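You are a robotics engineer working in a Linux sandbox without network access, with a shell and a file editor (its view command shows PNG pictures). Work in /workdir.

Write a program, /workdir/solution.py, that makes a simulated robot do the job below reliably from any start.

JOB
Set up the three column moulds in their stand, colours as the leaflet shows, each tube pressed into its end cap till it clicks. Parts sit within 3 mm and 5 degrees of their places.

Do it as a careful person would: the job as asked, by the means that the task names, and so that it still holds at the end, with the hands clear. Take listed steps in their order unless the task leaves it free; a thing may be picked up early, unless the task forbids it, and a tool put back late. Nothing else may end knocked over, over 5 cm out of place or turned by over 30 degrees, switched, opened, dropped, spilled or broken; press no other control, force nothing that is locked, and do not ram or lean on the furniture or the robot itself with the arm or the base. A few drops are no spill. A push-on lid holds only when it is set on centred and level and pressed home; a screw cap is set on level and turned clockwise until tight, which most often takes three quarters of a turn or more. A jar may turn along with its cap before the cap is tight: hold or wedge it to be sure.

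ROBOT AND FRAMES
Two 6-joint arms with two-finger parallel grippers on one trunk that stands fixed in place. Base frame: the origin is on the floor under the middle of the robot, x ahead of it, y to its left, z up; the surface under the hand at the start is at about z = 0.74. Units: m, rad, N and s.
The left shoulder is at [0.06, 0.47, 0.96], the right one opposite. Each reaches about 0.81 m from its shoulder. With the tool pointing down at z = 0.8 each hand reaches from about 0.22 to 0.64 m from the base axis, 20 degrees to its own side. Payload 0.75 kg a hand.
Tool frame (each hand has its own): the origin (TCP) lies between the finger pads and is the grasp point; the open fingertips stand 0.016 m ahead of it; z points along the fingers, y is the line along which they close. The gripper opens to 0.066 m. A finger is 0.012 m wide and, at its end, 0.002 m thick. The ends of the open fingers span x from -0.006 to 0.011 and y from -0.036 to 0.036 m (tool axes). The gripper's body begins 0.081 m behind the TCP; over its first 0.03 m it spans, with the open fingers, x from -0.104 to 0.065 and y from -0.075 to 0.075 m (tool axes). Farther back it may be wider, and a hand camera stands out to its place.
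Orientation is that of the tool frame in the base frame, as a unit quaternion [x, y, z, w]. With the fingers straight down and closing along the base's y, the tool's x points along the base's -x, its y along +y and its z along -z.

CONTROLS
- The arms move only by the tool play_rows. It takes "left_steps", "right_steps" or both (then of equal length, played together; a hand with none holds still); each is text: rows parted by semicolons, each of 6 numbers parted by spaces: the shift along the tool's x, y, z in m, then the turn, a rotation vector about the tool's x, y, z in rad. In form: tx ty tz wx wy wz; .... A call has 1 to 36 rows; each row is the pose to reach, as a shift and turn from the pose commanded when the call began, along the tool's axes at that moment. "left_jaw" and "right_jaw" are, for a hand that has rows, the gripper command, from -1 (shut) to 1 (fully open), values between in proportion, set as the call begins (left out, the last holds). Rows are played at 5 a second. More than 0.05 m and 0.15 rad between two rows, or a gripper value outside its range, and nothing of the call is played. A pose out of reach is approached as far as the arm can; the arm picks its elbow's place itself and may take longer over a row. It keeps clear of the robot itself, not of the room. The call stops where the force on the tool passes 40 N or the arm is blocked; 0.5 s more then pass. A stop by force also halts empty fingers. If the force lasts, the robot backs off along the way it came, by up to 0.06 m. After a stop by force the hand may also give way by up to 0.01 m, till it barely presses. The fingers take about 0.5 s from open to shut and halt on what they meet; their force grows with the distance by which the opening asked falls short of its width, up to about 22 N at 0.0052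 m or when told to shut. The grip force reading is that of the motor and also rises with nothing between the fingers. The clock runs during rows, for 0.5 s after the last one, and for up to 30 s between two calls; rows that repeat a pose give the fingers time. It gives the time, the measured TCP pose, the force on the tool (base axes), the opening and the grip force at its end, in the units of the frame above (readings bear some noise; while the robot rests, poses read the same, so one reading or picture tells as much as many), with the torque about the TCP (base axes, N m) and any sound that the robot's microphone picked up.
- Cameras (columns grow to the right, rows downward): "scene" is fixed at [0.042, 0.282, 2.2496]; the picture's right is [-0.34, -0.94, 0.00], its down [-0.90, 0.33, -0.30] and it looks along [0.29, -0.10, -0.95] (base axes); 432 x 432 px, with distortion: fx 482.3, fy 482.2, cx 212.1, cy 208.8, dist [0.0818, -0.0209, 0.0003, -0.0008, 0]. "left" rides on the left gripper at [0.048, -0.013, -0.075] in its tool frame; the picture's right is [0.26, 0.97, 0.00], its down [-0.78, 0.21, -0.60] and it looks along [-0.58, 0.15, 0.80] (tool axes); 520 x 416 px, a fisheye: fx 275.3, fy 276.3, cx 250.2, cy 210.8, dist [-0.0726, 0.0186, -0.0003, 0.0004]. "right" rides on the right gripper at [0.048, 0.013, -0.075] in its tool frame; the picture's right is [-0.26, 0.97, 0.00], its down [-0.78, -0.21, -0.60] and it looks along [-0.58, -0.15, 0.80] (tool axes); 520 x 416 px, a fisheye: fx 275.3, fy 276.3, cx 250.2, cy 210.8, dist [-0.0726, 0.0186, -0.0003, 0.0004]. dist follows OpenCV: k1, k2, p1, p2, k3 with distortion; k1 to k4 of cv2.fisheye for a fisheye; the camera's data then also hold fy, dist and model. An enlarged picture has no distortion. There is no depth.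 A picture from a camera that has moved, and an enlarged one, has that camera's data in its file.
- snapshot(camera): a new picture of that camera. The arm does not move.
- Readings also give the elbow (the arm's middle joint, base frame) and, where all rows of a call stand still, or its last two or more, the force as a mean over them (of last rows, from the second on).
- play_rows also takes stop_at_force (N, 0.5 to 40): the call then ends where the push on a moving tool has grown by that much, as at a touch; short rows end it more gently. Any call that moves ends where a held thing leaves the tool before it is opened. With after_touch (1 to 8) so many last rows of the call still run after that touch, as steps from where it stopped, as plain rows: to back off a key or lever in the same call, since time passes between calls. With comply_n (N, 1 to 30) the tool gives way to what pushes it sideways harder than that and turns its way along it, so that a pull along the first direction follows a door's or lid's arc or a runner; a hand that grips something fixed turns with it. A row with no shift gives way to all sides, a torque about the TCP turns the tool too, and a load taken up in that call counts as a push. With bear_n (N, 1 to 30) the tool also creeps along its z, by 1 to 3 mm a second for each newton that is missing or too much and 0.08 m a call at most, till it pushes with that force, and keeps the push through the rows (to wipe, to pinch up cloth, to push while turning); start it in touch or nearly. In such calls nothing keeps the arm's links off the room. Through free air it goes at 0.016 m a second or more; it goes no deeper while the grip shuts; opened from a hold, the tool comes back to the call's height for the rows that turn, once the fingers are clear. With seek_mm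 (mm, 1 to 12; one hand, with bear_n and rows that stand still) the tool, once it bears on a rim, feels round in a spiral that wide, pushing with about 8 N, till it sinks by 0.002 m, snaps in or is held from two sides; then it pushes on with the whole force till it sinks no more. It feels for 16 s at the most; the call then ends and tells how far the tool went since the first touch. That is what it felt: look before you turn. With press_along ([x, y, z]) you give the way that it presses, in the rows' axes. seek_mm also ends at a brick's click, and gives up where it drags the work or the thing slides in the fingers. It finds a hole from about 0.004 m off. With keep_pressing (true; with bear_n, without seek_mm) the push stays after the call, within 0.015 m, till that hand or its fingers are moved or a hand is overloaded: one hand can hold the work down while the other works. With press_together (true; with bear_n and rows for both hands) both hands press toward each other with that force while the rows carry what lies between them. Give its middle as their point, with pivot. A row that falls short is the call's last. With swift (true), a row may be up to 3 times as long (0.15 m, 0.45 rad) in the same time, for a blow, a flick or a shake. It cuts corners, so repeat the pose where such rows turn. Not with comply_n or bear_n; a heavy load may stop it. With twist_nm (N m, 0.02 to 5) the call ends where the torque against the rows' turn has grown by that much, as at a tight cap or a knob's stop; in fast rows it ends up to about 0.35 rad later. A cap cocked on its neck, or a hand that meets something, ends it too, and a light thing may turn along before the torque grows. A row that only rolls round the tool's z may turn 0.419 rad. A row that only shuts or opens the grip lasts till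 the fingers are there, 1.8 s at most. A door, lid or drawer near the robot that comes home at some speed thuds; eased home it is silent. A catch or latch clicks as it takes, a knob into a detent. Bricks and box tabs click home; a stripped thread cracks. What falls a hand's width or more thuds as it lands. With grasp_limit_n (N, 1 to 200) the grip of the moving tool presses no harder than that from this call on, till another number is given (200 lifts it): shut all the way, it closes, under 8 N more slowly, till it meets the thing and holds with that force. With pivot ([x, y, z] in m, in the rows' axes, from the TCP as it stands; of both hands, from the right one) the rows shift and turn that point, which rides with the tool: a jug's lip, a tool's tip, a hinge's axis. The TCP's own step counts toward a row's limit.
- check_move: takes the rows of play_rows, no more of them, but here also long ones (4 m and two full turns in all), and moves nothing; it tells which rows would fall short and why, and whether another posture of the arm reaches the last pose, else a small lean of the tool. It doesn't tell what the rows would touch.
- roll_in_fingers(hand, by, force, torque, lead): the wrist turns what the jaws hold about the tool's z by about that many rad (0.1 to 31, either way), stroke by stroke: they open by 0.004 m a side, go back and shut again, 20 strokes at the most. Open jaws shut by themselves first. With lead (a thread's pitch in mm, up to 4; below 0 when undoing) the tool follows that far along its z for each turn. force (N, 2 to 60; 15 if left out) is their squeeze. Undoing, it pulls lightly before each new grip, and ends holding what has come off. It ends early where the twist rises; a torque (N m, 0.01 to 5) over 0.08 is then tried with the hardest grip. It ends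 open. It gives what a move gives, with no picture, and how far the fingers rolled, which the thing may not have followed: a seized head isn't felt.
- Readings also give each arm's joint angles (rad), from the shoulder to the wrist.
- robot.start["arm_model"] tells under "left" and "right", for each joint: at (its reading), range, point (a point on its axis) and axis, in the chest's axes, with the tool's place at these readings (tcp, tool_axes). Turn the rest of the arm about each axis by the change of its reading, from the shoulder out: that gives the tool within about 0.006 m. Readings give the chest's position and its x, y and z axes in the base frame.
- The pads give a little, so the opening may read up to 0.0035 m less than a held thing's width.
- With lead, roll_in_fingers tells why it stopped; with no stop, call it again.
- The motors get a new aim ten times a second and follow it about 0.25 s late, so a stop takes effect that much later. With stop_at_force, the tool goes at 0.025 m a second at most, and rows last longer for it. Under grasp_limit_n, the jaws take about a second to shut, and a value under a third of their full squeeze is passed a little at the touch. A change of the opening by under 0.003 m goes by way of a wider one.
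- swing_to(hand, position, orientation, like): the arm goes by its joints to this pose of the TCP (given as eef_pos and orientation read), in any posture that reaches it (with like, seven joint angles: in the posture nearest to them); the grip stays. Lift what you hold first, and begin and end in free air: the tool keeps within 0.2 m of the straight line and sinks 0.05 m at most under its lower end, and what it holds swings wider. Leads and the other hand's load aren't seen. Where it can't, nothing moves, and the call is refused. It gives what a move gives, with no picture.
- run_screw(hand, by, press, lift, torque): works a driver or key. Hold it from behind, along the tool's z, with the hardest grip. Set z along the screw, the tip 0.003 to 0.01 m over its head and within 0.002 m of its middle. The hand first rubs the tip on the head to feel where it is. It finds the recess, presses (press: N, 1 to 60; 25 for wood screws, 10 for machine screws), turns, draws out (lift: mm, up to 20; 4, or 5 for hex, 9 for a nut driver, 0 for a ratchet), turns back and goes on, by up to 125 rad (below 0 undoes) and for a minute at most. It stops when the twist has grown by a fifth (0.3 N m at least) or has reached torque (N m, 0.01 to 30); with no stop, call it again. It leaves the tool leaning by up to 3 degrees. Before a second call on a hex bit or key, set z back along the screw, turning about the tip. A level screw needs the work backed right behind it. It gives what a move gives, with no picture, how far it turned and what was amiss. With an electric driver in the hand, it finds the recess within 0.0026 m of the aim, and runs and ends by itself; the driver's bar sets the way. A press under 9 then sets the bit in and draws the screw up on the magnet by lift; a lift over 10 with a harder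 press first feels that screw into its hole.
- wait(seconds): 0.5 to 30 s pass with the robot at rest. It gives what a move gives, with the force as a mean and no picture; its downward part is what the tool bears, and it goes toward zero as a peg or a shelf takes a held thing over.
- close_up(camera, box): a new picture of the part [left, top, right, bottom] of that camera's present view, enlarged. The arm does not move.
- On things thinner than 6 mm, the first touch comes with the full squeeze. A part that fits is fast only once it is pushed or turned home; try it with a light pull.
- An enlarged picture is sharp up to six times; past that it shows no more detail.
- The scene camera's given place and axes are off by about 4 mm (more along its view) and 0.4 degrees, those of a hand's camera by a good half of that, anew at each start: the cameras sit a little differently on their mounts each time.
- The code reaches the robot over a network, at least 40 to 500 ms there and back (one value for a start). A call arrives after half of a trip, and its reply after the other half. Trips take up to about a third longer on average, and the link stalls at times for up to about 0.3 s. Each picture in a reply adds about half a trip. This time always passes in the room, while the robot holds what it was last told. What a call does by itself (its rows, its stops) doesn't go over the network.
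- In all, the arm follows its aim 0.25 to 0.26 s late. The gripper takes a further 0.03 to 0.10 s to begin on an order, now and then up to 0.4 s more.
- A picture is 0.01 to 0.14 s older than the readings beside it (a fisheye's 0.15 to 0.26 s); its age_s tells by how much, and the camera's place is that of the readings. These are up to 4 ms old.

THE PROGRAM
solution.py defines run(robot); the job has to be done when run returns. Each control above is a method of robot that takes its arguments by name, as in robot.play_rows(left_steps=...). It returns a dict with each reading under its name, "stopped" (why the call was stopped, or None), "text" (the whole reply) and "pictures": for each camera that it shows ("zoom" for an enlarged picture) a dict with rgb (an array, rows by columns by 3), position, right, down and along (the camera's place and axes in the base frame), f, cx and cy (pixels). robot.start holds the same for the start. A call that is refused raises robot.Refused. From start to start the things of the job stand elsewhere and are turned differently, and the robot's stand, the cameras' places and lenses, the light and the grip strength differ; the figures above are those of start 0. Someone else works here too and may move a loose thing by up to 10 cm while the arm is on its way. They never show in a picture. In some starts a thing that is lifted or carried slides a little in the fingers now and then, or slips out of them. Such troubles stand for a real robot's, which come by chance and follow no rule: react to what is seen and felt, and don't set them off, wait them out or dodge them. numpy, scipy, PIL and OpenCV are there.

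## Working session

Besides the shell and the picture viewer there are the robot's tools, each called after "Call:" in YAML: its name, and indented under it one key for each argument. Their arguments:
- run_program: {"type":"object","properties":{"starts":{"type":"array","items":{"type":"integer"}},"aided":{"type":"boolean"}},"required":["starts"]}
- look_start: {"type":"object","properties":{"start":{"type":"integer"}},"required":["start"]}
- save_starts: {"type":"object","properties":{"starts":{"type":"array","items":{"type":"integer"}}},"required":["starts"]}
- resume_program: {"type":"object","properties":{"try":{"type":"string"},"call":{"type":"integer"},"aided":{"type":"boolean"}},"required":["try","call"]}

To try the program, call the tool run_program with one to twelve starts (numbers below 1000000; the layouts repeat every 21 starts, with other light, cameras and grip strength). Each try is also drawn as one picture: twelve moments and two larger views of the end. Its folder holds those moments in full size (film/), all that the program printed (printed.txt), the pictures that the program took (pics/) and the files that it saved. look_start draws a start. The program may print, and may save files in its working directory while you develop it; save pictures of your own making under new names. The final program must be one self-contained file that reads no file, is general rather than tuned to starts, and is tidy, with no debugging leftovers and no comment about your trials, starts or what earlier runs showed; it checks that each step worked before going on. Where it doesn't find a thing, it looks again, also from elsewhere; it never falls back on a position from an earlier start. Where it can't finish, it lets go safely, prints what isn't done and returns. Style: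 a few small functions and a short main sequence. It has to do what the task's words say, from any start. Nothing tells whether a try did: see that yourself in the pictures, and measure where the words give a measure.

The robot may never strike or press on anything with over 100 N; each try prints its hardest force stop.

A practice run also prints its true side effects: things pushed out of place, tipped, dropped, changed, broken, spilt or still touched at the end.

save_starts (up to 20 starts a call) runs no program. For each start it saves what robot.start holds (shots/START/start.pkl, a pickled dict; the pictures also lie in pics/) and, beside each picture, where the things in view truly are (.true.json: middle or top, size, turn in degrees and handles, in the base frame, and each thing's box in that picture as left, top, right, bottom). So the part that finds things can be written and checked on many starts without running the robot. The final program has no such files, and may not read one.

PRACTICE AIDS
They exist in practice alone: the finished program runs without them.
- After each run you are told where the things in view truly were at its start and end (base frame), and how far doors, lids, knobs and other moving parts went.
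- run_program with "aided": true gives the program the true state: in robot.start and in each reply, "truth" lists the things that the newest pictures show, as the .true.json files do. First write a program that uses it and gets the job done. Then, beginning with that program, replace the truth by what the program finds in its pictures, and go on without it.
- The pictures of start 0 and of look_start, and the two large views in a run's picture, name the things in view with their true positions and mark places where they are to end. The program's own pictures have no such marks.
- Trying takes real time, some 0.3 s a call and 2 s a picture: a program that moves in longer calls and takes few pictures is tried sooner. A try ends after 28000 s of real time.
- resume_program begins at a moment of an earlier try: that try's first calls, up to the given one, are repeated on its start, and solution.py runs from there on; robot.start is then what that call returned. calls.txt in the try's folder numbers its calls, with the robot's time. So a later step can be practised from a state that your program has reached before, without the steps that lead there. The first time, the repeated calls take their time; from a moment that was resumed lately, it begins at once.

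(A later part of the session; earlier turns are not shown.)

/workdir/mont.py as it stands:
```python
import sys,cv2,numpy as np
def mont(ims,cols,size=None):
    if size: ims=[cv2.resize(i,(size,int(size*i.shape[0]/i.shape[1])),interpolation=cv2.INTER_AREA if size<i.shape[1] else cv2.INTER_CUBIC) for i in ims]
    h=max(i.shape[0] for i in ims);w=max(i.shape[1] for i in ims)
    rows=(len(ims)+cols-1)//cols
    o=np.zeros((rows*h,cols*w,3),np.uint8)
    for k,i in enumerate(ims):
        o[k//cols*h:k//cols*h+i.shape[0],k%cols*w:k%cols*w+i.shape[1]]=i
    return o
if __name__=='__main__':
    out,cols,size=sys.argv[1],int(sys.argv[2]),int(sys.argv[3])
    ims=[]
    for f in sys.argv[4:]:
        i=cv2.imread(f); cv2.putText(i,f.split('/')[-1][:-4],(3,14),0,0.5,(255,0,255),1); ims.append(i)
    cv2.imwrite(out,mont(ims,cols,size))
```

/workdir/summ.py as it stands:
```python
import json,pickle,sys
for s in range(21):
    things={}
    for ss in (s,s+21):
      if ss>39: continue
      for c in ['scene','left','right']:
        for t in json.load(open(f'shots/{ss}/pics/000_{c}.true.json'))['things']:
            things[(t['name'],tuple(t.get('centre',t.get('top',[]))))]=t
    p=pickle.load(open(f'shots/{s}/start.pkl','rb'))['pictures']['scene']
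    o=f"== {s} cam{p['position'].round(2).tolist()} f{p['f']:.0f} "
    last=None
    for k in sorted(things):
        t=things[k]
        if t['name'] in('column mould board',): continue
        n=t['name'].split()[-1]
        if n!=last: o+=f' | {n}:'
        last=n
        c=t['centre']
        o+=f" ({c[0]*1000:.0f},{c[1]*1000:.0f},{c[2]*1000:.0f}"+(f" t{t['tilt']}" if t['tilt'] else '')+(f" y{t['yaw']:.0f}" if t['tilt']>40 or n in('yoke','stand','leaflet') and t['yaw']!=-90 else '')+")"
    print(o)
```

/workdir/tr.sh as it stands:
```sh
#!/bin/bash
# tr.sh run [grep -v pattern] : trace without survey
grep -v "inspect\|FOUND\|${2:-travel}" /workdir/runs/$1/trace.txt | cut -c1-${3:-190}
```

```bash
cd /workdir && ls runs/015_start6 runs/015_start6/film runs/ && cat runs/015_start6/printed.txt | tail -30 && python3 summ.py | head -30
```

```text
runs/:
002_start1
004_start5
005_start0
006_start19
007_start6
008_start6
009_start6
010_start1
011_start0
011_start13
011_start15
011_start3
012_start43
012_start44
012_start45
012_start46
012_start47
012_start49
012_start52
012_start55
012_start56
012_start57
012_start60
012_start61
013_start0
013_start44
013_start6
014_start6
015_start0
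015_start44
015_start6
016_start6
017_start6

runs/015_start6:
calls.txt
film
film.png
log.pkl
pics
printed.txt
solution.py
start.pkl
trace.txt

runs/015_start6/film:
00_0s.png
01_38s.png
02_77s.png
03_137s.png
04_208s.png
05_274s.png
06_395s.png
07_502s.png
08_701s.png
09_968s.png
10_1074s.png
11_1201s.png
Trying again: the wooden yoke is not in the fingers.
Trying again: the left arm was stopped: stopped in row 1 (left hand): the held thing left the tool; the commanded pose is now the measured one.
Trying again: the left arm was stopped: stopped in row 7 (left hand): the held thing left the tool; the commanded pose is now the measured one.
Trying again: the white tube is not in the fingers.
== 0 cam[0.04, 0.28, 2.25] f482  | stand: (552,120,793) | cap: (378,530,761) (397,335,761) (397,421,761) | leaflet: (772,211,873 y-83) | tube: (530,619,795) (542,335,804) (545,454,804) | rod: (380,-179,824) (462,-184,824) (586,-74,824) | guide: (310,29,754 t11) (472,-376,750) (608,-200,759) | yoke: (397,120,765)
== 1 cam[0.17, 0.32, 1.9] f406  | stand: (552,70,793) | cap: (396,519,757 t11) (397,285,761) (397,371,761) | leaflet: (767,84,873 y-94) | tube: (509,562,766 t89 y175) (542,285,804) (542,371,804) | rod: (594,-138,824) (657,-415,815) (736,-204,752 t97 y92) | guide: (316,-170,755 t16) (421,-265,759) (453,-154,759) | yoke: (397,70,765)
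== 2 cam[0.12, 0.17, 1.94] f326  | stand: (502,120,793) | cap: (347,335,761) (347,421,761) (378,562,758 t12) | leaflet: (730,86,873) | tube: (492,335,804) (492,421,804) (512,620,766 t89 y1) | rod: (442,-269,824) (555,-146,824) (569,-371,815) | guide: (310,-280,759) (341,-95,759) (416,-368,750) | yoke: (347,120,765)
== 3 cam[0.27, 0.4, 1.87] f338  | stand: (552,20,793) | cap: (397,235,761) (397,321,761) (406,455,759 t15) | tube: (469,534,766 t89 y-158) (469,535,766 t89 y-158) (542,235,804) (542,321,804) | rod: (336,-461,815) (337,-461,815) (515,-391,824) (591,-265,824) | guide: (310,-364,754 t12) (367,-247,759) (592,-361,759) | yoke: (397,20,765)
== 4 cam[0.17, 0.32, 1.92] f394  | stand: (552,20,793) | cap: (397,235,761) (397,321,761) (422,450,760 t18) (422,451,760 t18) | tube: (542,235,804) (542,321,804) (586,523,766 t89 y6) (586,524,766 t89 y6) | rod: (303,-334,815) (497,-327,824) (577,-378,824) | guide: (345,-187,759) (368,-469,750) (494,-201,759) | yoke: (397,20,765)
== 5 cam[0.02, -0.86, 1.98] f589  | stand: (552,-30,793) | cap: (397,185,761) (397,271,761) (528,468,752) | tube: (531,361,804) (542,185,804) (542,271,804) | rod: (468,-444,824) (487,-320,824) (586,-346,824) | guide: (389,-336,759) (397,-245,759) (412,-549,750) | yoke: (397,-30,765)
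== 6 cam[-0.02, 0.34, 2.22] f440  | stand: (552,20,793) | cap: (397,235,761) (397,321,761) (397,407,761) | tube: (542,235,804) (542,321,804) (635,527,795) | rod: (345,-215,824) (491,-393,824) (615,-459,815) | guide: (321,-366,756 t19) (424,-296,759) (622,-307,759) | yoke: (397,20,765)
== 7 cam[-0.01, 0.07, 1.93] f352  | stand: (602,70,793) | cap: (447,285,761) (447,371,761) (481,506,759 t15) | tube: (592,285,804) (592,371,804) (666,575,795) | rod: (352,-133,815) (393,-343,824) (626,-156,824) | guide: (359,64,751 t1) (458,-419,750) (661,-438,750) | yoke: (447,70,765)
== 8 cam[0.15, 0.06, 1.9] f318  | stand: (552,20,793) | cap: (364,405,761) (397,235,761) (397,321,761) | tube: (420,549,795) (514,370,804) (542,235,804) | rod: (305,-130,815) (350,-373,824) (450,-184,824) | guide: (381,-302,759) (477,-420,756 t16) (607,-299,759) | yoke: (397,20,765)
== 9 cam[0.1, 0.26, 1.89] f386  | stand: (552,20,793) | cap: (397,235,761) (397,321,761) (409,512,752) | tube: (510,503,795) (542,235,804) (542,321,804) | rod: (359,-457,815) (557,-177,824) (587,-487,815) | guide: (316,-245,755 t16) (571,-337,759) (577,-246,759) | yoke: (397,20,765)
== 10 cam[0.07, -0.12, 2.21] f501  | stand: (602,70,793) | cap: (447,285,761) (447,371,761) (481,498,761 t20) | tube: (585,273,804) (592,371,804) (613,458,804) | rod: (526,-137,824) (556,-411,815) (663,-122,824) | guide: (360,19,754 t10) (372,-271,757 t20) (427,-423,750) | yoke: (447,70,765)
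== 11 cam[0.06, 0.14, 1.84] f333  | stand: (502,70,793) | cap: (339,483,761) (347,285,761) (347,371,761) | leaflet: (733,-38,873 y-88) | tube: (473,478,804) (492,285,804) (492,371,804) | rod: (326,-246,824) (428,-248,824) (550,-158,824) | guide: (323,-340,759) (426,-174,759) (568,-289,759) | yoke: (347,70,765)
== 12 cam[0.15, 0.17, 1.86] f375  | stand: (552,120,793) | cap: (396,529,761) (397,335,761) (397,421,761) | leaflet: (792,139,873 y-80) | tube: (542,335,804) (542,421,804) (542,507,804) | rod: (425,-383,815) (425,-382,815) (523,-97,824) (610,-146,824) | guide: (316,-86,755 t15) (366,-177,759) (644,-242,756 t18) | yoke: (397,120,765)
== 13 cam[0.16, 0.24, 1.96] f418  | stand: (552,120,793) | cap: (371,330,761) (395,459,761) (427,568,757 t11) | tube: (542,335,804) (542,421,804) (590,535,804) | rod: (400,-89,824) (603,-412,752 t97 y175) (610,-92,824) | guide: (310,-104,754 t12) (467,-224,759) (615,-166,759) | yoke: (397,120,765)
== 14 cam[0.16, -0.05, 2.01] f329  | stand: (552,70,793) | cap: (394,482,761) (397,285,761) (420,396,761) | tube: (533,558,795) (542,285,804) (542,371,804) | rod: (555,-209,824) (623,-173,824) (684,-447,752 t97 y180) | guide: (336,-159,759) (404,-408,750) (451,-261,759) | yoke: (397,70,765)
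== 15 cam[-0.31, -0.88, 2.28] f589  | stand: (452,70,793) | cap: (297,285,761) (297,371,761) (364,561,752) | leaflet: (686,84,873 y-83) | tube: (442,285,804) (442,371,804) (599,471,766 t89 y-85) | rod: (198,-176,815) (294,-237,824) (298,-317,824) | guide: (406,-454,750) (502,-224,759) (535,-340,757 t21) (536,-340,757 t21) | yoke: (297,70,765)
== 16 cam[-0.0, -0.08, 2.25] f492  | stand: (552,70,793) | cap: (397,285,761) (397,371,761) (576,574,752) | leaflet: (750,115,873 y-89) | tube: (542,285,804) (542,371,804) (600,466,804) | rod: (474,-419,815) (480,-277,824) (539,-197,824) | guide: (317,-297,756 t16) (335,-210,759) (620,-212,759) | yoke: (397,70,765)
== 17 cam[0.03, 0.11, 2.23] f465  | stand: (552,20,793) | cap: (397,235,761) (397,321,761) (409,523,752) | tube: (542,235,804) (542,321,804) (561,525,795) | rod: (307,-314,815) (409,-461,815) (551,-343,824) | guide: (306,-11,751 t1) (470,-299,759) (511,-195,759) | yoke: (397,20,765)
== 18 cam[0.24, 0.44, 1.87] f339  | stand: (552,70,793) | cap: (342,576,752) (397,285,761) (397,371,761) | leaflet: (778,172,873 y-96) | tube: (519,567,795) (542,285,804) (542,371,804) | rod: (458,-419,815) (478,-305,824) (573,-157,824) | guide: (312,-109,755 t14) (323,-252,757 t21) (324,-252,757 t21) (630,-301,759) | yoke: (397,70,765)
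== 19 cam[0.25, -0.04, 1.97] f352  | stand: (602,20,793) | cap: (447,235,761) (447,321,761) (447,520,752) | tube: (569,395,804) (592,235,804) (601,482,795) | rod: (530,-399,824) (651,-197,824) (759,-445,815) | guide: (360,-367,754 t11) (423,-245,759) (545,-299,759) | yoke: (447,20,765)
== 20 cam[-0.03, 0.13, 1.85] f349  | stand: (552,20,793) | cap: (397,235,761) (397,321,761) (494,543,752) | leaflet: (753,83,873 y-92) | tube: (537,440,804) (542,235,804) (542,321,804) | rod: (424,-188,824) (445,-274,824) (540,-256,824) | guide: (315,-1,755 t15) (336,-277,759) (470,-402,759) | yoke: (397,20,765)
```

```bash
cd /workdir && ./tr.sh 015_start6 "travel\|steady\|  view\|  target\|REPLY" 150 | sed -n 1,260p
```

```text
#25 z23 13s/56 leaflet {'purple': [0.43, -0.1, -0.22], 'teal': [-0.23, 0.36, -0.21], 'yellow': [0.36, 0.36, 0.69]}
#27 z24 48s/61 fingers fit[(3.2 -1.9 -2.5 t0.1) s0.98 n144]
#39 z28 99s/92 fingers fit[(4.1 -1.0 -4.1 t0.0) s0.97 n141]
#46 z31 128s/112 STATE
#46 z31 128s/112 plan orange cap plan[3.4 left h27 lean48 goal (543.9 -52.9 759.5 t0.0)]
#51 z32 154s/124 eyed orange cap fit[(391.5 234.9 748.4 t0.7) s0.94 n170] <1.7 0.3 -0.6|-0.2 -0.6 -0.0>
#53 z33 156s/126 eyed orange cap fit[(391.4 235.3 748.3 t0.6) s0.88 n149] <-0.1 0.4 -0.1|-0.0 0.1 -0.0>
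#55 z33 159s/128 shut 0.0550 <-0.3 -0.9 -0.1|-0.4 -0.0 0.3>
#59 z35 169s/139 OFF orange cap stand <-0.4 1.1 36.1|0.9 0.6 -0.0> true(551 -51 815 t0)
#63 z37 173s/144 OFF orange cap stand <0.3 -0.4 3.7|0.1 -0.2 0.0> true(552 -52 783 t1)
#66 z39 182s/154 OFF orange cap stand <-0.1 1.2 -8.2|0.1 0.1 -0.0> true(552 -52 771 t1)
#72 z41 189s/163 PLACED orange cap <0.6 -0.6 -0.3|-0.1 0.0 0.0> true(553 -53 771 t0)
#72 z41 189s/163 STATE
#72 z41 189s/163 plan orange cap plan[2.0 left h28 lean32 goal (544.2 19.1 759.5 t0.0)]
#76 z42 201s/172 eyed orange cap fit[(391.9 320.9 748.7 t0.5) s0.86 n153] <1.7 0.4 -0.4|0.2 -0.4 0.0>
#78 z43 203s/174 eyed orange cap fit[(392.0 321.2 748.5 t0.6) s0.90 n160] <0.0 0.2 -0.2|0.2 -0.1 0.0>
#80 z43 206s/177 shut 0.0559 <1.2 -0.3 1.2|-0.2 -0.4 -0.1>
#84 z45 214s/185 OFF orange cap stand <-1.6 -0.9 33.6|0.3 0.3 -0.0> true(550 19 812 t1)
#87 z47 217s/190 OFF orange cap stand <-0.4 -0.5 3.1|0.2 -0.0 0.0> true(552 19 782 t0)
#90 z49 226s/200 OFF orange cap stand <0.2 1.0 -7.5|0.2 0.3 -0.0> true(553 20 771 t0)
#96 z51 234s/208 PLACED orange cap <0.0 -0.0 -0.2|-0.1 0.1 0.0> true(552 20 771 t0)
#96 z51 234s/208 STATE
#96 z51 234s/208 plan orange cap plan[2.4 left h28 lean16 goal (544.4 91.1 759.5 t0.0)]
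#100 z52 245s/215 eyed orange cap fit[(393.4 407.9 749.2 t0.1) s0.90 n164] <2.9 1.4 0.2|-0.1 -0.0 -0.0>
#102 z53 247s/217 eyed orange cap fit[(393.4 407.9 749.0 t0.2) s0.89 n162] <-0.1 0.0 -0.2|-0.1 0.1 -0.0>
#104 z53 250s/219 shut 0.0552 <0.2 -0.2 0.1|-0.2 0.1 0.2>
#108 z55 258s/228 OFF orange cap stand <-2.0 -0.6 34.6|0.3 -0.2 0.0> true(550 91 813 t0)
#114 z57 265s/235 OFF orange cap stand <0.7 0.1 1.4|-0.0 -0.1 0.0> true(553 92 780 t0)
#117 z59 274s/247 OFF orange cap stand <-0.6 0.0 -7.7|-0.2 0.1 0.0> true(552 92 771 t0)
#123 z61 282s/255 PLACED orange cap <0.1 -0.5 -0.2|-0.1 0.2 0.0> true(552 91 771 t0)
#123 z61 282s/255 STATE
#123 z61 282s/255 plan wooden yoke plan[0.8 left h17 lean32 goal (544.2 19.1 817.0 t0.0)]
#127 z62 292s/261 eyed wooden yoke fit[(389.5 20.6 758.9 t0.1) s0.91 n316] <0.1 0.8 -0.1|-0.1 0.0 0.0>
#129 z63 294s/263 eyed wooden yoke fit[(389.3 20.3 758.8 t0.2) s0.91 n190] <-0.2 -0.3 -0.1|-0.1 0.1 0.1>
#131 z63 298s/264 shut 0.0196 <0.6 -0.2 1.9|0.0 -0.1 -0.2>
#132 z63 300s/266 SETBACK the wooden yoke is not in the fingers
#133 z63 301s/266 SETBACK the left arm was stopped: stopped in row 1 (left hand): the held thing left the tool; the commanded pose is now the measured
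#143 z70 317s/282 plan wooden yoke plan[0.8 left h17 lean32 goal (544.2 19.1 817.0 t0.0)]
#148 z71 341s/293 eyed wooden yoke fit[(387.9 24.5 758.7 t0.1) s0.92 n321] <0.2 0.9 -0.3|-0.1 0.1 0.1>
#150 z72 343s/295 eyed wooden yoke fit[(388.3 24.7 758.8 t0.1) s0.92 n196] <0.4 0.2 0.1|0.1 -0.2 0.0>
#153 z72 348s/298 shut 0.0196 <0.5 0.9 -1.2|0.3 0.1 -0.1>
#157 z74 353s/305 OFF wooden yoke stand <-1.3 2.4 20.6|-0.0 0.2 -0.1> true(551 22 864 t0)
#164 z76 362s/314 OFF wooden yoke stand <1.1 -0.1 5.1|0.0 0.0 0.3> true(554 19 849 t0)
#167 z78 365s/318 OFF wooden yoke stand <-0.2 -0.2 1.0|-0.0 -0.0 -0.2> true(552 19 845 t0)
#170 z80 374s/329 OFF wooden yoke stand <-0.8 -0.1 -13.7|0.5 0.6 -0.0> true(551 20 830 t1)
#176 z82 382s/339 PLACED wooden yoke <0.3 -0.6 0.5|-0.0 0.1 0.0> true(553 19 823 t0)
#176 z82 382s/339 STATE
#176 z82 382s/339 plan white tube plan[0.7 left h108 lean48 goal (543.9 -52.9 762.2 t0.0)]
#180 z83 391s/344 eyed white tube fit[(536.9 235.1 749.1 t0.6) s0.91 n245] <1.9 1.0 0.0|0.3 -0.3 0.0>
#182 z84 393s/346 eyed white tube fit[(537.2 234.9 749.5 t0.6) s0.91 n246] <0.3 -0.2 0.4|-0.1 -0.1 -0.0>
#184 z84 396s/348 shut 0.0539 <1.1 -0.0 0.2|0.0 0.0 -0.1>
#188 z86 406s/359 OFF white tube yoke <-2.6 1.8 17.6|1.2 -0.2 0.0> true(550 -52 902 t1)
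#193 z88 412s/365 OFF white tube yoke <-0.7 0.2 3.7|-0.2 -0.0 0.0> true(551 -51 887 t0)
#196 z90 421s/377 OFF white tube yoke <1.0 -0.4 -7.8|0.2 -0.2 0.0> true(554 -52 876 t0)
#198 z92 421s/381 OFF white tube cap <1.0 0.4 37.5|0.2 -0.1 0.0> true(554 -52 876 t0)
#205 z94 431s/392 OFF white tube cap <-0.6 0.8 5.2|0.8 0.9 -0.0> true(553 -53 844 t0)
#208 z96 440s/403 OFF white tube cap <1.2 0.4 -3.4|-0.1 -0.5 0.0> true(554 -53 836 t1)
#209 z96 444s/407 press 0.002 <0.6 -0.8 1.5|-0.5 -0.1 0.0> [-3.2  3.6  0.5]
#210 z96 446s/409 press 0.008 <3.1 -3.5 1.2|-0.7 -0.7 0.0> [-1.5 -0.3  3.9]
#211 z96 448s/412 press 0.016 <4.5 -5.2 1.3|-1.3 -1.0 0.0> [-4.5  4.3  7.7]
#212 z96 451s/415 press 0.026 <6.6 -6.6 -3.2|-1.5 -1.6 0.0> [-3.8  3.7  5. ]
#213 z96 454s/419 press 0.038 <8.2 -9.0 -11.6|-2.1 -1.8 0.0> [ 1.3 -1.9  6.6]
#218 z98 459s/425 PLACED white tube <-0.0 0.3 1.1|-0.1 -0.2 0.0> true(553 -53 818 t0)
#218 z98 459s/425 STATE
#218 z98 459s/425 plan white tube plan[0.4 left h108 lean40 goal (544.2 19.1 762.2 t0.0)]
#222 z99 470s/431 eyed white tube fit[(537.4 319.5 749.1 t0.4) s0.90 n236] <1.9 -0.4 0.1|-0.2 0.0 -0.0>
#224 z100 472s/432 eyed white tube fit[(537.1 319.3 749.3 t0.3) s0.88 n230] <-0.3 -0.2 0.2|-0.0 0.1 -0.0>
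#226 z100 475s/435 shut 0.0528 <-0.6 0.3 0.0|0.0 -0.1 -0.1>
#227 z100 478s/437 SETBACK the left arm was stopped: stopped in row 7 (left hand): the held thing left the tool; the commanded pose is now the measure
#227 z100 478s/437 SETBACK the white tube is not in the fingers
#236 z107 492s/449 plan white tube plan[0.4 left h108 lean40 goal (544.2 19.1 762.2 t0.0)]
#240 z108 511s/461 eyed white tube fit[(540.5 318.0 749.3 t0.3) s0.88 n227] <1.7 -0.3 0.3|-0.2 0.0 0.0>
#242 z109 513s/463 eyed white tube fit[(541.0 318.1 749.4 t0.4) s0.90 n238] <0.5 0.1 0.0|0.0 -0.1 0.0>
#244 z109 517s/465 shut 0.0526 <-0.5 -0.9 -0.4|-0.1 0.1 -0.1>
#248 z111 524s/473 OFF white tube yoke <-2.7 1.6 21.5|0.3 -0.0 0.0> true(551 20 905 t0)
#253 z113 530s/481 OFF white tube yoke <0.5 0.4 3.6|0.1 -0.1 0.0> true(554 19 888 t0)
#256 z115 539s/490 OFF white tube yoke <0.9 0.4 -5.5|0.0 0.3 -0.0> true(554 19 879 t0)
#258 z117 539s/494 OFF white tube cap <1.0 -0.5 40.3|-0.0 0.1 0.0> true(554 19 879 t0)
#262 z119 546s/501 OFF white tube cap <0.6 0.7 3.9|0.0 0.1 -0.0> true(553 19 843 t0)
#265 z121 555s/512 OFF white tube cap <-0.1 -0.4 -6.2|0.2 0.3 -0.0> true(553 19 832 t0)
#266 z121 559s/515 press 0.002 <2.5 -1.2 1.7|-0.4 -0.3 0.0> [ 0.9 -0.4  2.4]
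#267 z121 560s/518 press 0.008 <3.8 -3.3 0.9|-0.9 -0.9 0.0> [-1.6  1.1  5. ]
#268 z121 563s/521 press 0.016 <4.9 -5.1 0.5|-1.4 -1.3 0.0> [-2.4  1.3  7.1]
#269 z121 565s/524 press 0.026 <7.0 -6.6 -1.5|-1.6 -1.8 0.0> [-1.8  1.8  9.8]
#270 z121 568s/527 press 0.038 <10.8 -10.0 -5.8|-2.2 -2.6 0.0> [-3.5  2.  10. ]
#275 z123 574s/533 PLACED white tube <0.9 -1.1 1.1|-0.1 -0.3 0.0> true(554 18 818 t0)
#275 z123 574s/533 STATE
#275 z123 574s/533 plan white tube plan[0.1 left h108 lean24 goal (544.4 91.1 762.2 t0.0)]
#279 z124 584s/539 eyed white tube fit[(631.1 525.8 740.9 t0.2) s0.96 n256] <1.8 0.2 0.9|-0.0 -0.0 0.0>
#281 z125 586s/540 eyed white tube fit[(631.1 525.8 740.8 t0.3) s0.93 n246] <0.0 -0.0 -0.1|-0.0 -0.0 -0.0>
#283 z125 589s/542 shut 0.0528 <-1.3 -0.0 0.1|0.1 0.3 0.2>
#287 z127 596s/550 OFF white tube yoke <-2.5 3.7 18.8|0.2 -0.7 0.0> true(551 93 903 t0)
#293 z129 604s/559 OFF white tube yoke <-0.6 -0.5 2.6|-0.0 0.1 0.0> true(554 90 886 t1)
#296 z131 613s/568 OFF white tube yoke <-0.6 1.0 -4.6|0.0 0.3 -0.0> true(554 91 880 t1)
#298 z133 613s/571 OFF white tube cap <-0.1 0.3 41.9|0.1 0.2 -0.0> true(554 91 880 t1)
#301 z135 618s/576 OFF white tube cap <-0.2 0.6 1.3|0.3 -0.1 0.0> true(553 91 840 t0)
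#304 z137 628s/587 OFF white tube cap <-0.8 1.3 -10.2|0.4 0.4 -0.0> true(553 91 828 t1)
#305 z137 631s/590 press 0.002 <2.5 -0.9 1.8|-0.0 -0.4 0.0> [ 4.1 -3.   3.6]
#306 z137 633s/592 press 0.008 <3.9 -2.5 1.6|-0.4 -0.9 0.0> [ 3.1 -2.6  6.5]
#307 z137 635s/595 press 0.016 <4.9 -4.0 1.2|-0.7 -1.1 0.0> [-2.8  1.5  3.4]
#308 z137 638s/598 press 0.026 <7.9 -6.9 -3.3|-1.4 -2.0 0.0> [ 0.   0.3 11.3]
#309 z137 641s/602 press 0.038 <10.4 -9.7 -5.1|-2.1 -2.4 0.0> [-8.   5.4 15.7]
#314 z139 646s/608 PLACED white tube <-0.4 0.8 1.1|-0.0 -0.3 0.0> true(553 91 818 t0)
#314 z139 646s/608 STATE
#314 z139 646s/609 plan purple rod plan[1.6 right h130 lean-64 goal (544.4 91.1 762.2 t0.0)]
#319 z140 666s/619 eyed purple rod fit[(482.6 -396.2 748.1 t0.2) s0.87 n200] <1.1 -2.4 -0.9|-0.1 -0.1 -0.0>
#321 z141 668s/621 eyed purple rod fit[(482.1 -396.2 747.6 t0.1) s0.89 n195] <-0.4 -0.0 -0.5|0.1 0.1 0.0>
#323 z141 671s/622 shut 0.0059 <0.8 -1.0 -0.3|-0.1 0.1 0.3>
#328 z143 683s/634 OFF purple rod tube <-1.8 -1.1 23.3|-0.3 -0.8 0.0> true(550 92 972 t1)
#335 z145 692s/646 OFF purple rod tube <-0.2 -0.4 -2.4|-0.3 0.2 0.0> true(553 92 946 t1)
#338 z147 701s/657 OFF purple rod tube <0.8 3.3 1.8|-1.9 -1.3 0.0> true(553 95 949 t1)
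#345 z149 710s/665 OFF purple rod tube <3.0 -0.9 4.5|2.8 0.0 -0.0> true(557 88 954 t3)
#349 z151 714s/670 OFF purple rod tube <-0.8 0.3 4.2|-0.2 0.0 0.0> true(553 93 952 t1)
#352 z153 723s/682 OFF purple rod tube <0.6 4.0 0.1|2.4 -0.7 0.0> true(553 95 948 t4)
#359 z155 732s/692 OFF purple rod tube <0.4 1.2 2.4|-0.5 -0.3 0.0> true(554 93 948 t1)
#365 z157 739s/701 OFF purple rod tube <-0.2 1.9 3.1|2.3 0.1 -0.0> true(554 91 949 t1)
#372 z159 747s/709 OFF purple rod tube <3.1 -2.4 7.6|-0.9 -0.7 0.0> true(556 91 956 t1)
#375 z161 757s/718 OFF purple rod tube <2.8 -0.4 3.5|-0.7 -1.5 0.0> true(555 93 952 t1)
#382 z163 765s/729 OFF purple rod tube <-0.7 2.5 4.0|1.4 -0.1 0.0> true(553 94 952 t1)
#386 z165 770s/734 OFF purple rod tube <0.4 0.2 2.3|-0.5 -0.3 0.0> true(554 93 950 t1)
#389 z167 779s/744 OFF purple rod tube <-0.5 1.2 -3.9|1.2 0.3 -0.0> true(553 94 944 t1)
#395 z169 791s/758 PLACED purple rod <0.2 0.4 1.2|-0.3 -0.2 0.0> true(554 93 838 t0)
#395 z169 791s/758 STATE
#395 z169 791s/758 plan teal rod plan[0.9 right h138 lean48 goal (544.2 19.1 762.2 t0.0)]
#400 z170 811s/768 eyed teal rod fit[(607.5 -461.4 739.3 t1.2) s0.78 n164] <1.6 -0.4 -0.7|1.1 -0.2 -0.0>
#402 z171 813s/770 eyed teal rod fit[(607.9 -460.9 739.9 t1.6) s0.78 n164] <0.4 0.5 0.7|0.4 -0.2 -0.0>
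#405 z171 818s/773 shut 0.0059 <-0.4 -0.5 1.3|-0.0 0.1 0.0>
#410 z173 830s/784 OFF teal rod tube <-2.4 2.0 23.6|1.0 -1.4 0.0> true(550 19 971 t2)
#416 z175 837s/792 OFF teal rod tube <-0.8 0.3 4.1|0.3 0.1 -0.0> true(554 18 952 t1)
#419 z177 847s/801 OFF teal rod tube <-1.0 -1.2 -15.6|-0.5 0.3 0.0> true(554 18 932 t0)
#425 z179 858s/811 PLACED teal rod <0.5 -0.0 0.8|-0.3 -0.1 0.0> true(555 20 838 t0)
#425 z179 858s/811 STATE
#425 z179 858s/812 plan yellow rod plan[0.7 right h138 lean40 goal (543.9 -52.9 762.2 t0.0)]
#429 z180 870s/818 eyed yellow rod fit[(336.6 -214.0 747.4 t0.7) s0.76 n154] <0.3 1.0 -1.6|0.7 0.3 0.0>
#432 z181 874s/821 eyed yellow rod fit[(336.6 -214.1 747.4 t0.7) s0.75 n151] <0.0 -0.1 0.0|0.0 0.0 0.0>
#434 z181 877s/823 shut 0.0064 <-0.7 -0.2 0.3|0.4 0.0 -0.2>
#438 z183 884s/831 OFF yellow rod tube <-2.0 -0.2 20.3|0.1 -0.3 0.0> true(551 -53 968 t0)
#445 z185 893s/841 OFF yellow rod tube <0.9 -1.4 2.9|-0.3 -0.1 0.0> true(554 -54 951 t0)
#452 z187 902s/849 OFF yellow rod tube <-1.0 -1.0 2.9|-0.1 0.2 0.0> true(553 -54 951 t0)
#458 z189 909s/857 OFF yellow rod tube <-0.2 -0.6 3.5|-0.0 0.1 0.0> true(554 -54 951 t0)
#461 z191 919s/867 OFF yellow rod tube <0.4 0.6 0.5|-0.3 -0.3 0.0> true(553 -53 943 t0)
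#468 z193 928s/878 OFF yellow rod tube <-0.1 -0.3 0.6|0.1 0.0 -0.0> true(554 -54 945 t0)
#471 z195 937s/888 OFF yellow rod tube <-0.4 -1.6 -12.4|-0.6 0.4 0.0> true(553 -55 932 t0)
#477 z197 949s/899 PLACED yellow rod <0.9 -0.3 1.0|-0.4 0.3 0.0> true(555 -54 838 t0)
#477 z197 949s/899 STATE
#477 z197 949s/899 plan purple guide plan[4.2 right h25 lean56 goal (544.4 91.1 864.2 t0.0)]
#481 z198 961s/906 eyed purple guide fit[(611.1 -308.2 748.0 t0.2) s0.79 n124] <-2.0 0.1 -1.0|-0.1 -0.1 -0.0>
#483 z199 963s/907 eyed purple guide fit[(611.2 -307.8 748.1 t0.2) s0.76 n118] <0.1 0.4 0.1|0.1 -0.1 0.0>
#485 z199 966s/909 shut 0.0539 <-0.2 0.7 -0.9|-0.1 -0.1 -0.0>
#489 z201 976s/920 OFF purple guide rod <-1.9 -1.9 31.3|0.9 1.5 -0.0> true(553 90 948 t1)
#493 z203 981s/927 OFF purple guide rod <-0.4 -1.7 3.4|-0.3 -0.1 0.0> true(554 92 919 t2)
#500 z205 990s/936 OFF purple guide rod <0.4 -0.4 -4.5|-0.1 -1.4 0.0> true(553 93 912 t1)
#503 z207 1000s/946 OFF purple guide rod <-0.2 -0.4 -12.7|-0.5 0.4 0.0> true(553 93 903 t1)
#505 z209 1000s/950 OFF purple guide tube <-0.5 0.9 21.0|-0.4 0.3 0.0> true(553 93 904 t1)
#510 z211 1008s/958 OFF purple guide tube <-0.5 -1.5 0.5|-1.2 2.0 0.0> true(553 92 883 t1)
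#517 z213 1017s/970 OFF purple guide tube <-0.5 -0.8 -3.2|-0.3 1.8 0.0> true(554 93 882 t2)
#524 z215 1026s/982 OFF purple guide tube <-0.1 -0.3 2.2|-0.1 -0.4 0.0> true(554 93 887 t4)
#527 z217 1036s/995 OFF purple guide tube <0.5 -1.1 -5.3|2.1 -0.6 0.0> true(556 94 882 t8)
#533 z219 1044s/1005 PLACED purple guide <-0.5 -0.2 1.3|-0.1 -0.6 0.0> true(553 91 876 t0)
#533 z219 1044s/1005 STATE
#533 z219 1044s/1005 plan teal guide plan[1.9 right h21 lean-40 goal (544.2 19.1 864.2 t0.0)]
#537 z220 1056s/1013 eyed teal guide fit[(313.3 -365.2 745.5 t17.7) s0.81 n144] <-1.6 0.3 -0.9|0.0 1.3 -0.0>
#539 z221 1058s/1015 eyed teal guide fit[(313.3 -365.3 745.3 t17.8) s0.83 n148] <0.0 -0.1 -0.2|0.0 -0.0 0.0>
#541 z221 1062s/1017 shut 0.0535 <0.4 0.9 -0.2|0.3 0.0 0.2>
#545 z223 1070s/1026 OFF teal guide rod <-1.6 -1.9 24.8|0.0 0.1 -0.0> true(554 17 941 t0)
#551 z225 1077s/1035 OFF teal guide rod <0.6 -1.4 0.6|-0.0 0.1 0.0> true(555 18 918 t0)
#555 z227 1082s/1042 OFF teal guide rod <-0.5 0.5 2.3|-0.2 -0.1 0.0> true(554 20 919 t0)
#558 z229 1092s/1054 OFF teal guide rod <-0.6 -0.3 -13.6|-0.5 0.3 0.0> true(554 19 904 t1)
#560 z231 1092s/1059 OFF teal guide tube <-0.6 -1.2 20.6|-0.7 0.3 0.0> true(554 19 905 t0)
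#564 z233 1099s/1068 OFF teal guide tube <-0.1 2.4 4.3|0.5 -0.1 0.0> true(554 20 887 t0)
#568 z235 1103s/1078 OFF teal guide tube <0.6 -0.1 2.3|0.0 -0.1 0.0> true(555 18 885 t0)
#571 z237 1113s/1095 OFF teal guide tube <-0.1 0.7 -5.5|0.5 0.3 -0.0> true(554 19 876 t1)
#577 z239 1121s/1107 PLACED teal guide <0.5 0.6 1.4|-0.1 -0.3 0.0> true(555 19 876 t0)
#577 z239 1121s/1107 STATE
#577 z239 1121s/1107 plan yellow guide plan[1.6 right h26 lean32 goal (543.9 -52.9 864.2 t0.0)]
#581 z240 1132s/1114 eyed yellow guide fit[(414.7 -294.7 748.6 t0.1) s0.80 n134] <-0.2 1.6 -0.4|0.1 -0.0 0.0>
#583 z241 1134s/1116 eyed yellow guide fit[(414.6 -294.8 748.3 t0.1) s0.79 n126] <-0.1 -0.1 -0.3|-0.1 0.0 -0.0>
#585 z241 1137s/1118 shut 0.0524 <-0.4 -0.2 0.5|0.0 0.1 -0.1>
#589 z243 1145s/1127 OFF yellow guide rod <-1.0 -0.7 20.1|0.1 0.3 -0.0> true(554 -54 936 t0)
#592 z245 1149s/1133 OFF yellow guide rod <-0.0 -0.2 2.9|0.2 0.2 -0.0> true(555 -53 919 t0)
#595 z247 1158s/1147 OFF yellow guide rod <-1.0 0.6 -11.6|-0.4 0.3 0.0> true(554 -52 907 t1)
#597 z249 1158s/1152 OFF yellow guide tube <0.4 1.1 25.1|-0.5 0.3 0.0> true(554 -52 908 t1)
#601 z251 1165s/1160 OFF yellow guide tube <-0.6 -0.4 1.2|-0.2 -0.1 0.0> true(553 -54 884 t0)
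#604 z253 1174s/1182 OFF yellow guide tube <-0.0 0.5 -6.3|-0.0 0.0 0.0> true(554 -52 876 t0)
#610 z255 1182s/1194 PLACED yellow guide <0.2 0.3 1.3|0.1 -0.4 0.0> true(554 -52 876 t0)
#610 z255 1182s/1194 STATE
#613 z255 1201s/1205 END {'play_rows': 822, 'close_up': 217}
```

View /workdir/runs/015_start6/film.png

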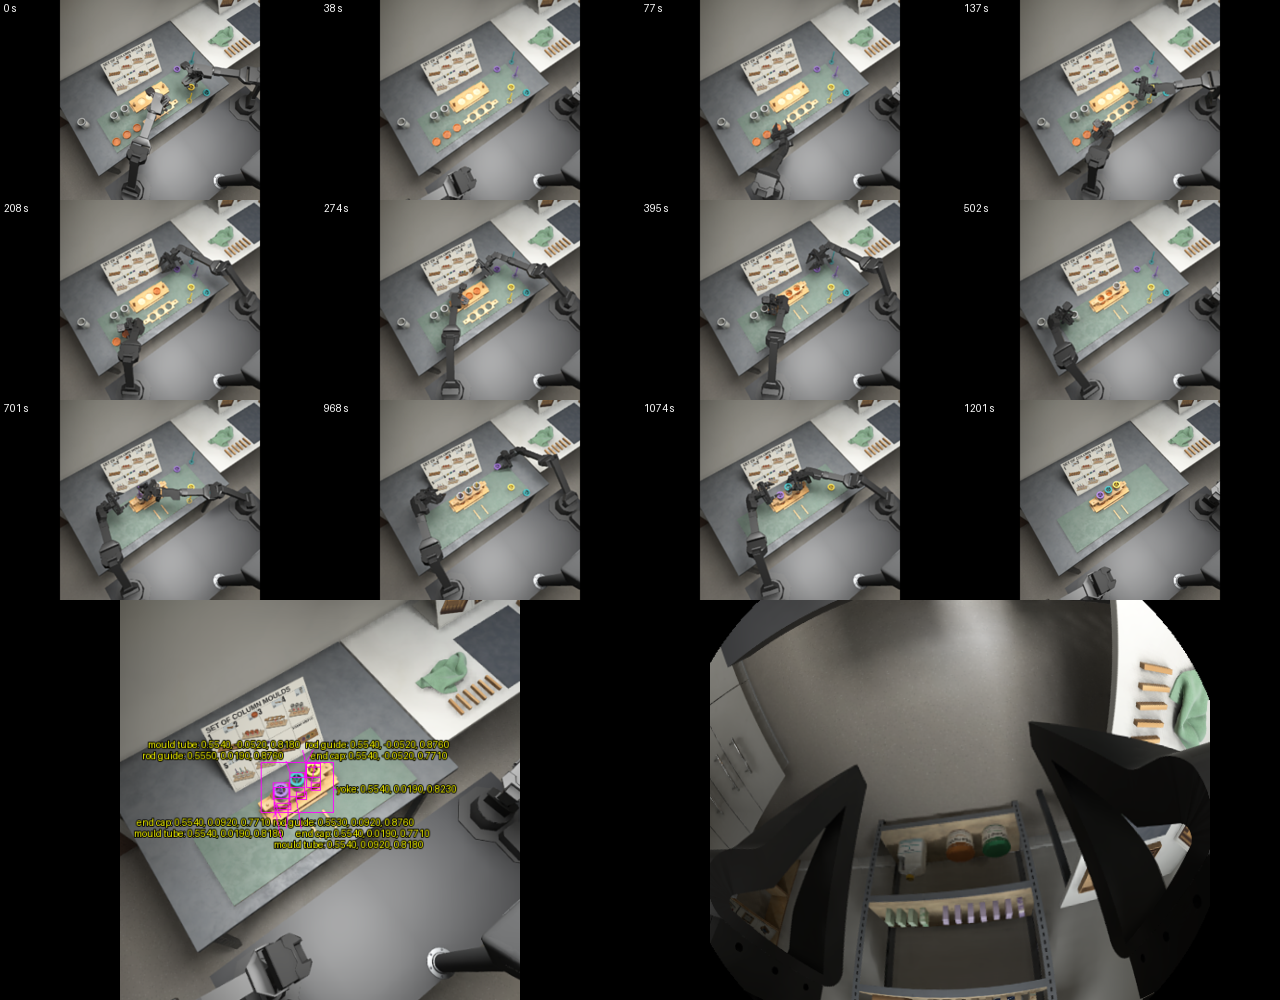

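```bash
cd /workdir && grep -n "REPLY" runs/015_start6/trace.txt runs/015_start0/trace.txt | cut -c1-220 | head -40; cat dev/ld.py dev/p1.py
```

```text
runs/015_start6/trace.txt:127:#133 z63 301s/266 REPLY play_rows stopped in row 1 (left hand): the held thing left the tool; the commanded pose is now the measured one ['stopped in row 1 (left hand): the held thing left t
runs/015_start6/trace.txt:215:#210 z96 446s/409 REPLY play_rows None ['heard: snap']
runs/015_start6/trace.txt:234:#227 z100 478s/437 REPLY play_rows stopped in row 7 (left hand): the held thing left the tool; the commanded pose is now the measured one ['stopped in row 7 (left hand): the held thing left 
runs/015_start6/trace.txt:290:#267 z121 560s/518 REPLY play_rows None ['heard: snap']
runs/015_start6/trace.txt:352:#305 z137 631s/590 REPLY play_rows None ['heard: snap']
runs/015_start0/trace.txt:206:#187 z89 462s/398 REPLY play_rows None ['heard: snap']
runs/015_start0/trace.txt:269:#223 z105 538s/480 REPLY play_rows None ['heard: snap']
runs/015_start0/trace.txt:332:#264 z121 624s/564 REPLY play_rows None ['heard: snap']
"""helpers to load a run"""
import sys,glob,json;sys.path.insert(0,'/workdir/dev');sys.path.insert(0,'/workdir')
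from lib import *
from mont import mont
np.set_printoptions(precision=1,suppress=True,linewidth=200)
def unpack(t): return Thing(*t[:4],*[[unpack(r) for r in t[4]]] if len(t)>4 else [])
class Run:
    def __init__(s,name):
        s.dir=sorted(glob.glob(f'/workdir/runs/{name}*'))[0];s.log=pickle.load(open(s.dir+'/log.pkl','rb'));s.zs=sorted(glob.glob(s.dir+'/pics/*_zoom.png'),key=lambda f:int(f.split('/')[-1].split('_')[0]))
    def pic(s,n):
        f=s.zs[n-1];d=json.load(open(f[:-4]+'.json'));d['rgb']=cv2.imread(f)[...,::-1].copy();d['number']=n;return d
    def notes(s,k): return [e for e in s.log if e[2]==k]
    def draw(s,e,scale=1):
        _,_,_,n,vp,t,fit,scr=e;v=View(s.pic(n),vp);im=cv2.resize(v.rgb[...,::-1],None,fx=scale,fy=scale,interpolation=cv2.INTER_CUBIC)
        for pose,c in((t[2],(0,0,255)),(fit[0],(0,255,0))):
            for p in v.outline(unpack(t).at(pose),[unpack(x) for x in scr])[1]: cv2.circle(im,tuple((((p+.5)*scale-.5)*16).astype(int)),10,c,-1,cv2.LINE_AA,4)
        cv2.putText(im,f'z{n} {t[0]} {fit[1]:.2f}',(3,14),0,.5,(255,0,255),1);return im
if __name__=='__main__':
    r=Run(sys.argv[1]);cols,size=int(sys.argv[2]),int(sys.argv[3]);ims=[]
    for a in sys.argv[4:]:
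        n,_,k=a.partition(':');n=int(n);es=[e for e in r.notes('fit') if e[3]==n and e[5][0].startswith(k)] if k!='raw' else []
        if es: ims.append(r.draw(es[-1],max(1,size/520)))
        else:
            im=r.pic(n)['rgb'][...,::-1].copy();cv2.putText(im,f'z{n}',(3,14),0,.5,(255,0,255),1);ims.append(im)
    cv2.imwrite('/tmp/m.png',mont(ims,cols,size))
from fake import *
for n in map(int,sys.argv[1:]):
    f=Fake.__new__(Fake);f.start=pickle.load(open(f'/workdir/runs/012_start{n}/start.pkl','rb'));b=Bench(f)
    b.camera,ps=pickle.load(open(f'/tmp/w/survey{n}.pkl','rb'))
    for t,p in zip((b.stand,b.board,b.leaflet,*b.parts),ps): t.pose=p
    o=f'{n}:';t0=time.time()
    for kind in SEAT:
        for slot in ((1,) if kind=='yoke' else (2,1,0) if kind in('cap','tube') else (0,1,2)):
            part=min((p for p in b.parts if p.kind==kind and p.slot is None and (p.colour not in PAINTS or p.colour==PAINTS[slot])),key=lambda p:norm(p.middle-b.stand.middle))
            o+=f' {kind}{slot}'
            for k in range(4):
                seat=b.seat(kind,slot)
                try: plan=plan_next(b,part,seat)
                except Setback as e: o+=' FAIL';break
                z=plan.hold[:3,2];o+=f'[{plan.arm.name[0]}{plan.cost:.1f} h{plan.hold[2,3]*1000:.0f} {np.degrees(np.arctan2(z[0],-z[2])):.0f}]'
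                if plan.goal is seat:
                    top=headroom(b,part,seat);postures = plan.arm.solve(np.array([shift(Z * rise) @ pose @ plan.hold for pose, rises in ((part.pose @ plan.pick_spin, (RISE, 0)), (plan.goal @ plan.put_spin, (top, 0.002, top - 0.018))) for rise in rises]))
                    try: best_vantage(b,part,plan,postures)
                    except Setback: o+='NOVIEW'
                    break
                part.pose=plan.goal
            part.pose,part.slot=seat,slot
    print(o,'%.0fs'%(time.time()-t0))
```

```bash
cd /workdir/dev && export OMP_NUM_THREADS=1 && python3 ld.py 015_start6 3 600 z210:raw z211:raw z250:raw z146:raw z147:raw z251:raw 2>&1 | tail -3; python3 ld.py 015_start6 3 600 210:raw 211:raw 250:raw 146:raw 147:raw 251:raw
```

```text
    n,_,k=a.partition(':');n=int(n);es=[e for e in r.notes('fit') if e[3]==n and e[5][0].startswith(k)] if k!='raw' else []
                             ~~~^^^
ValueError: invalid literal for int() with base 10: 'z210'
```

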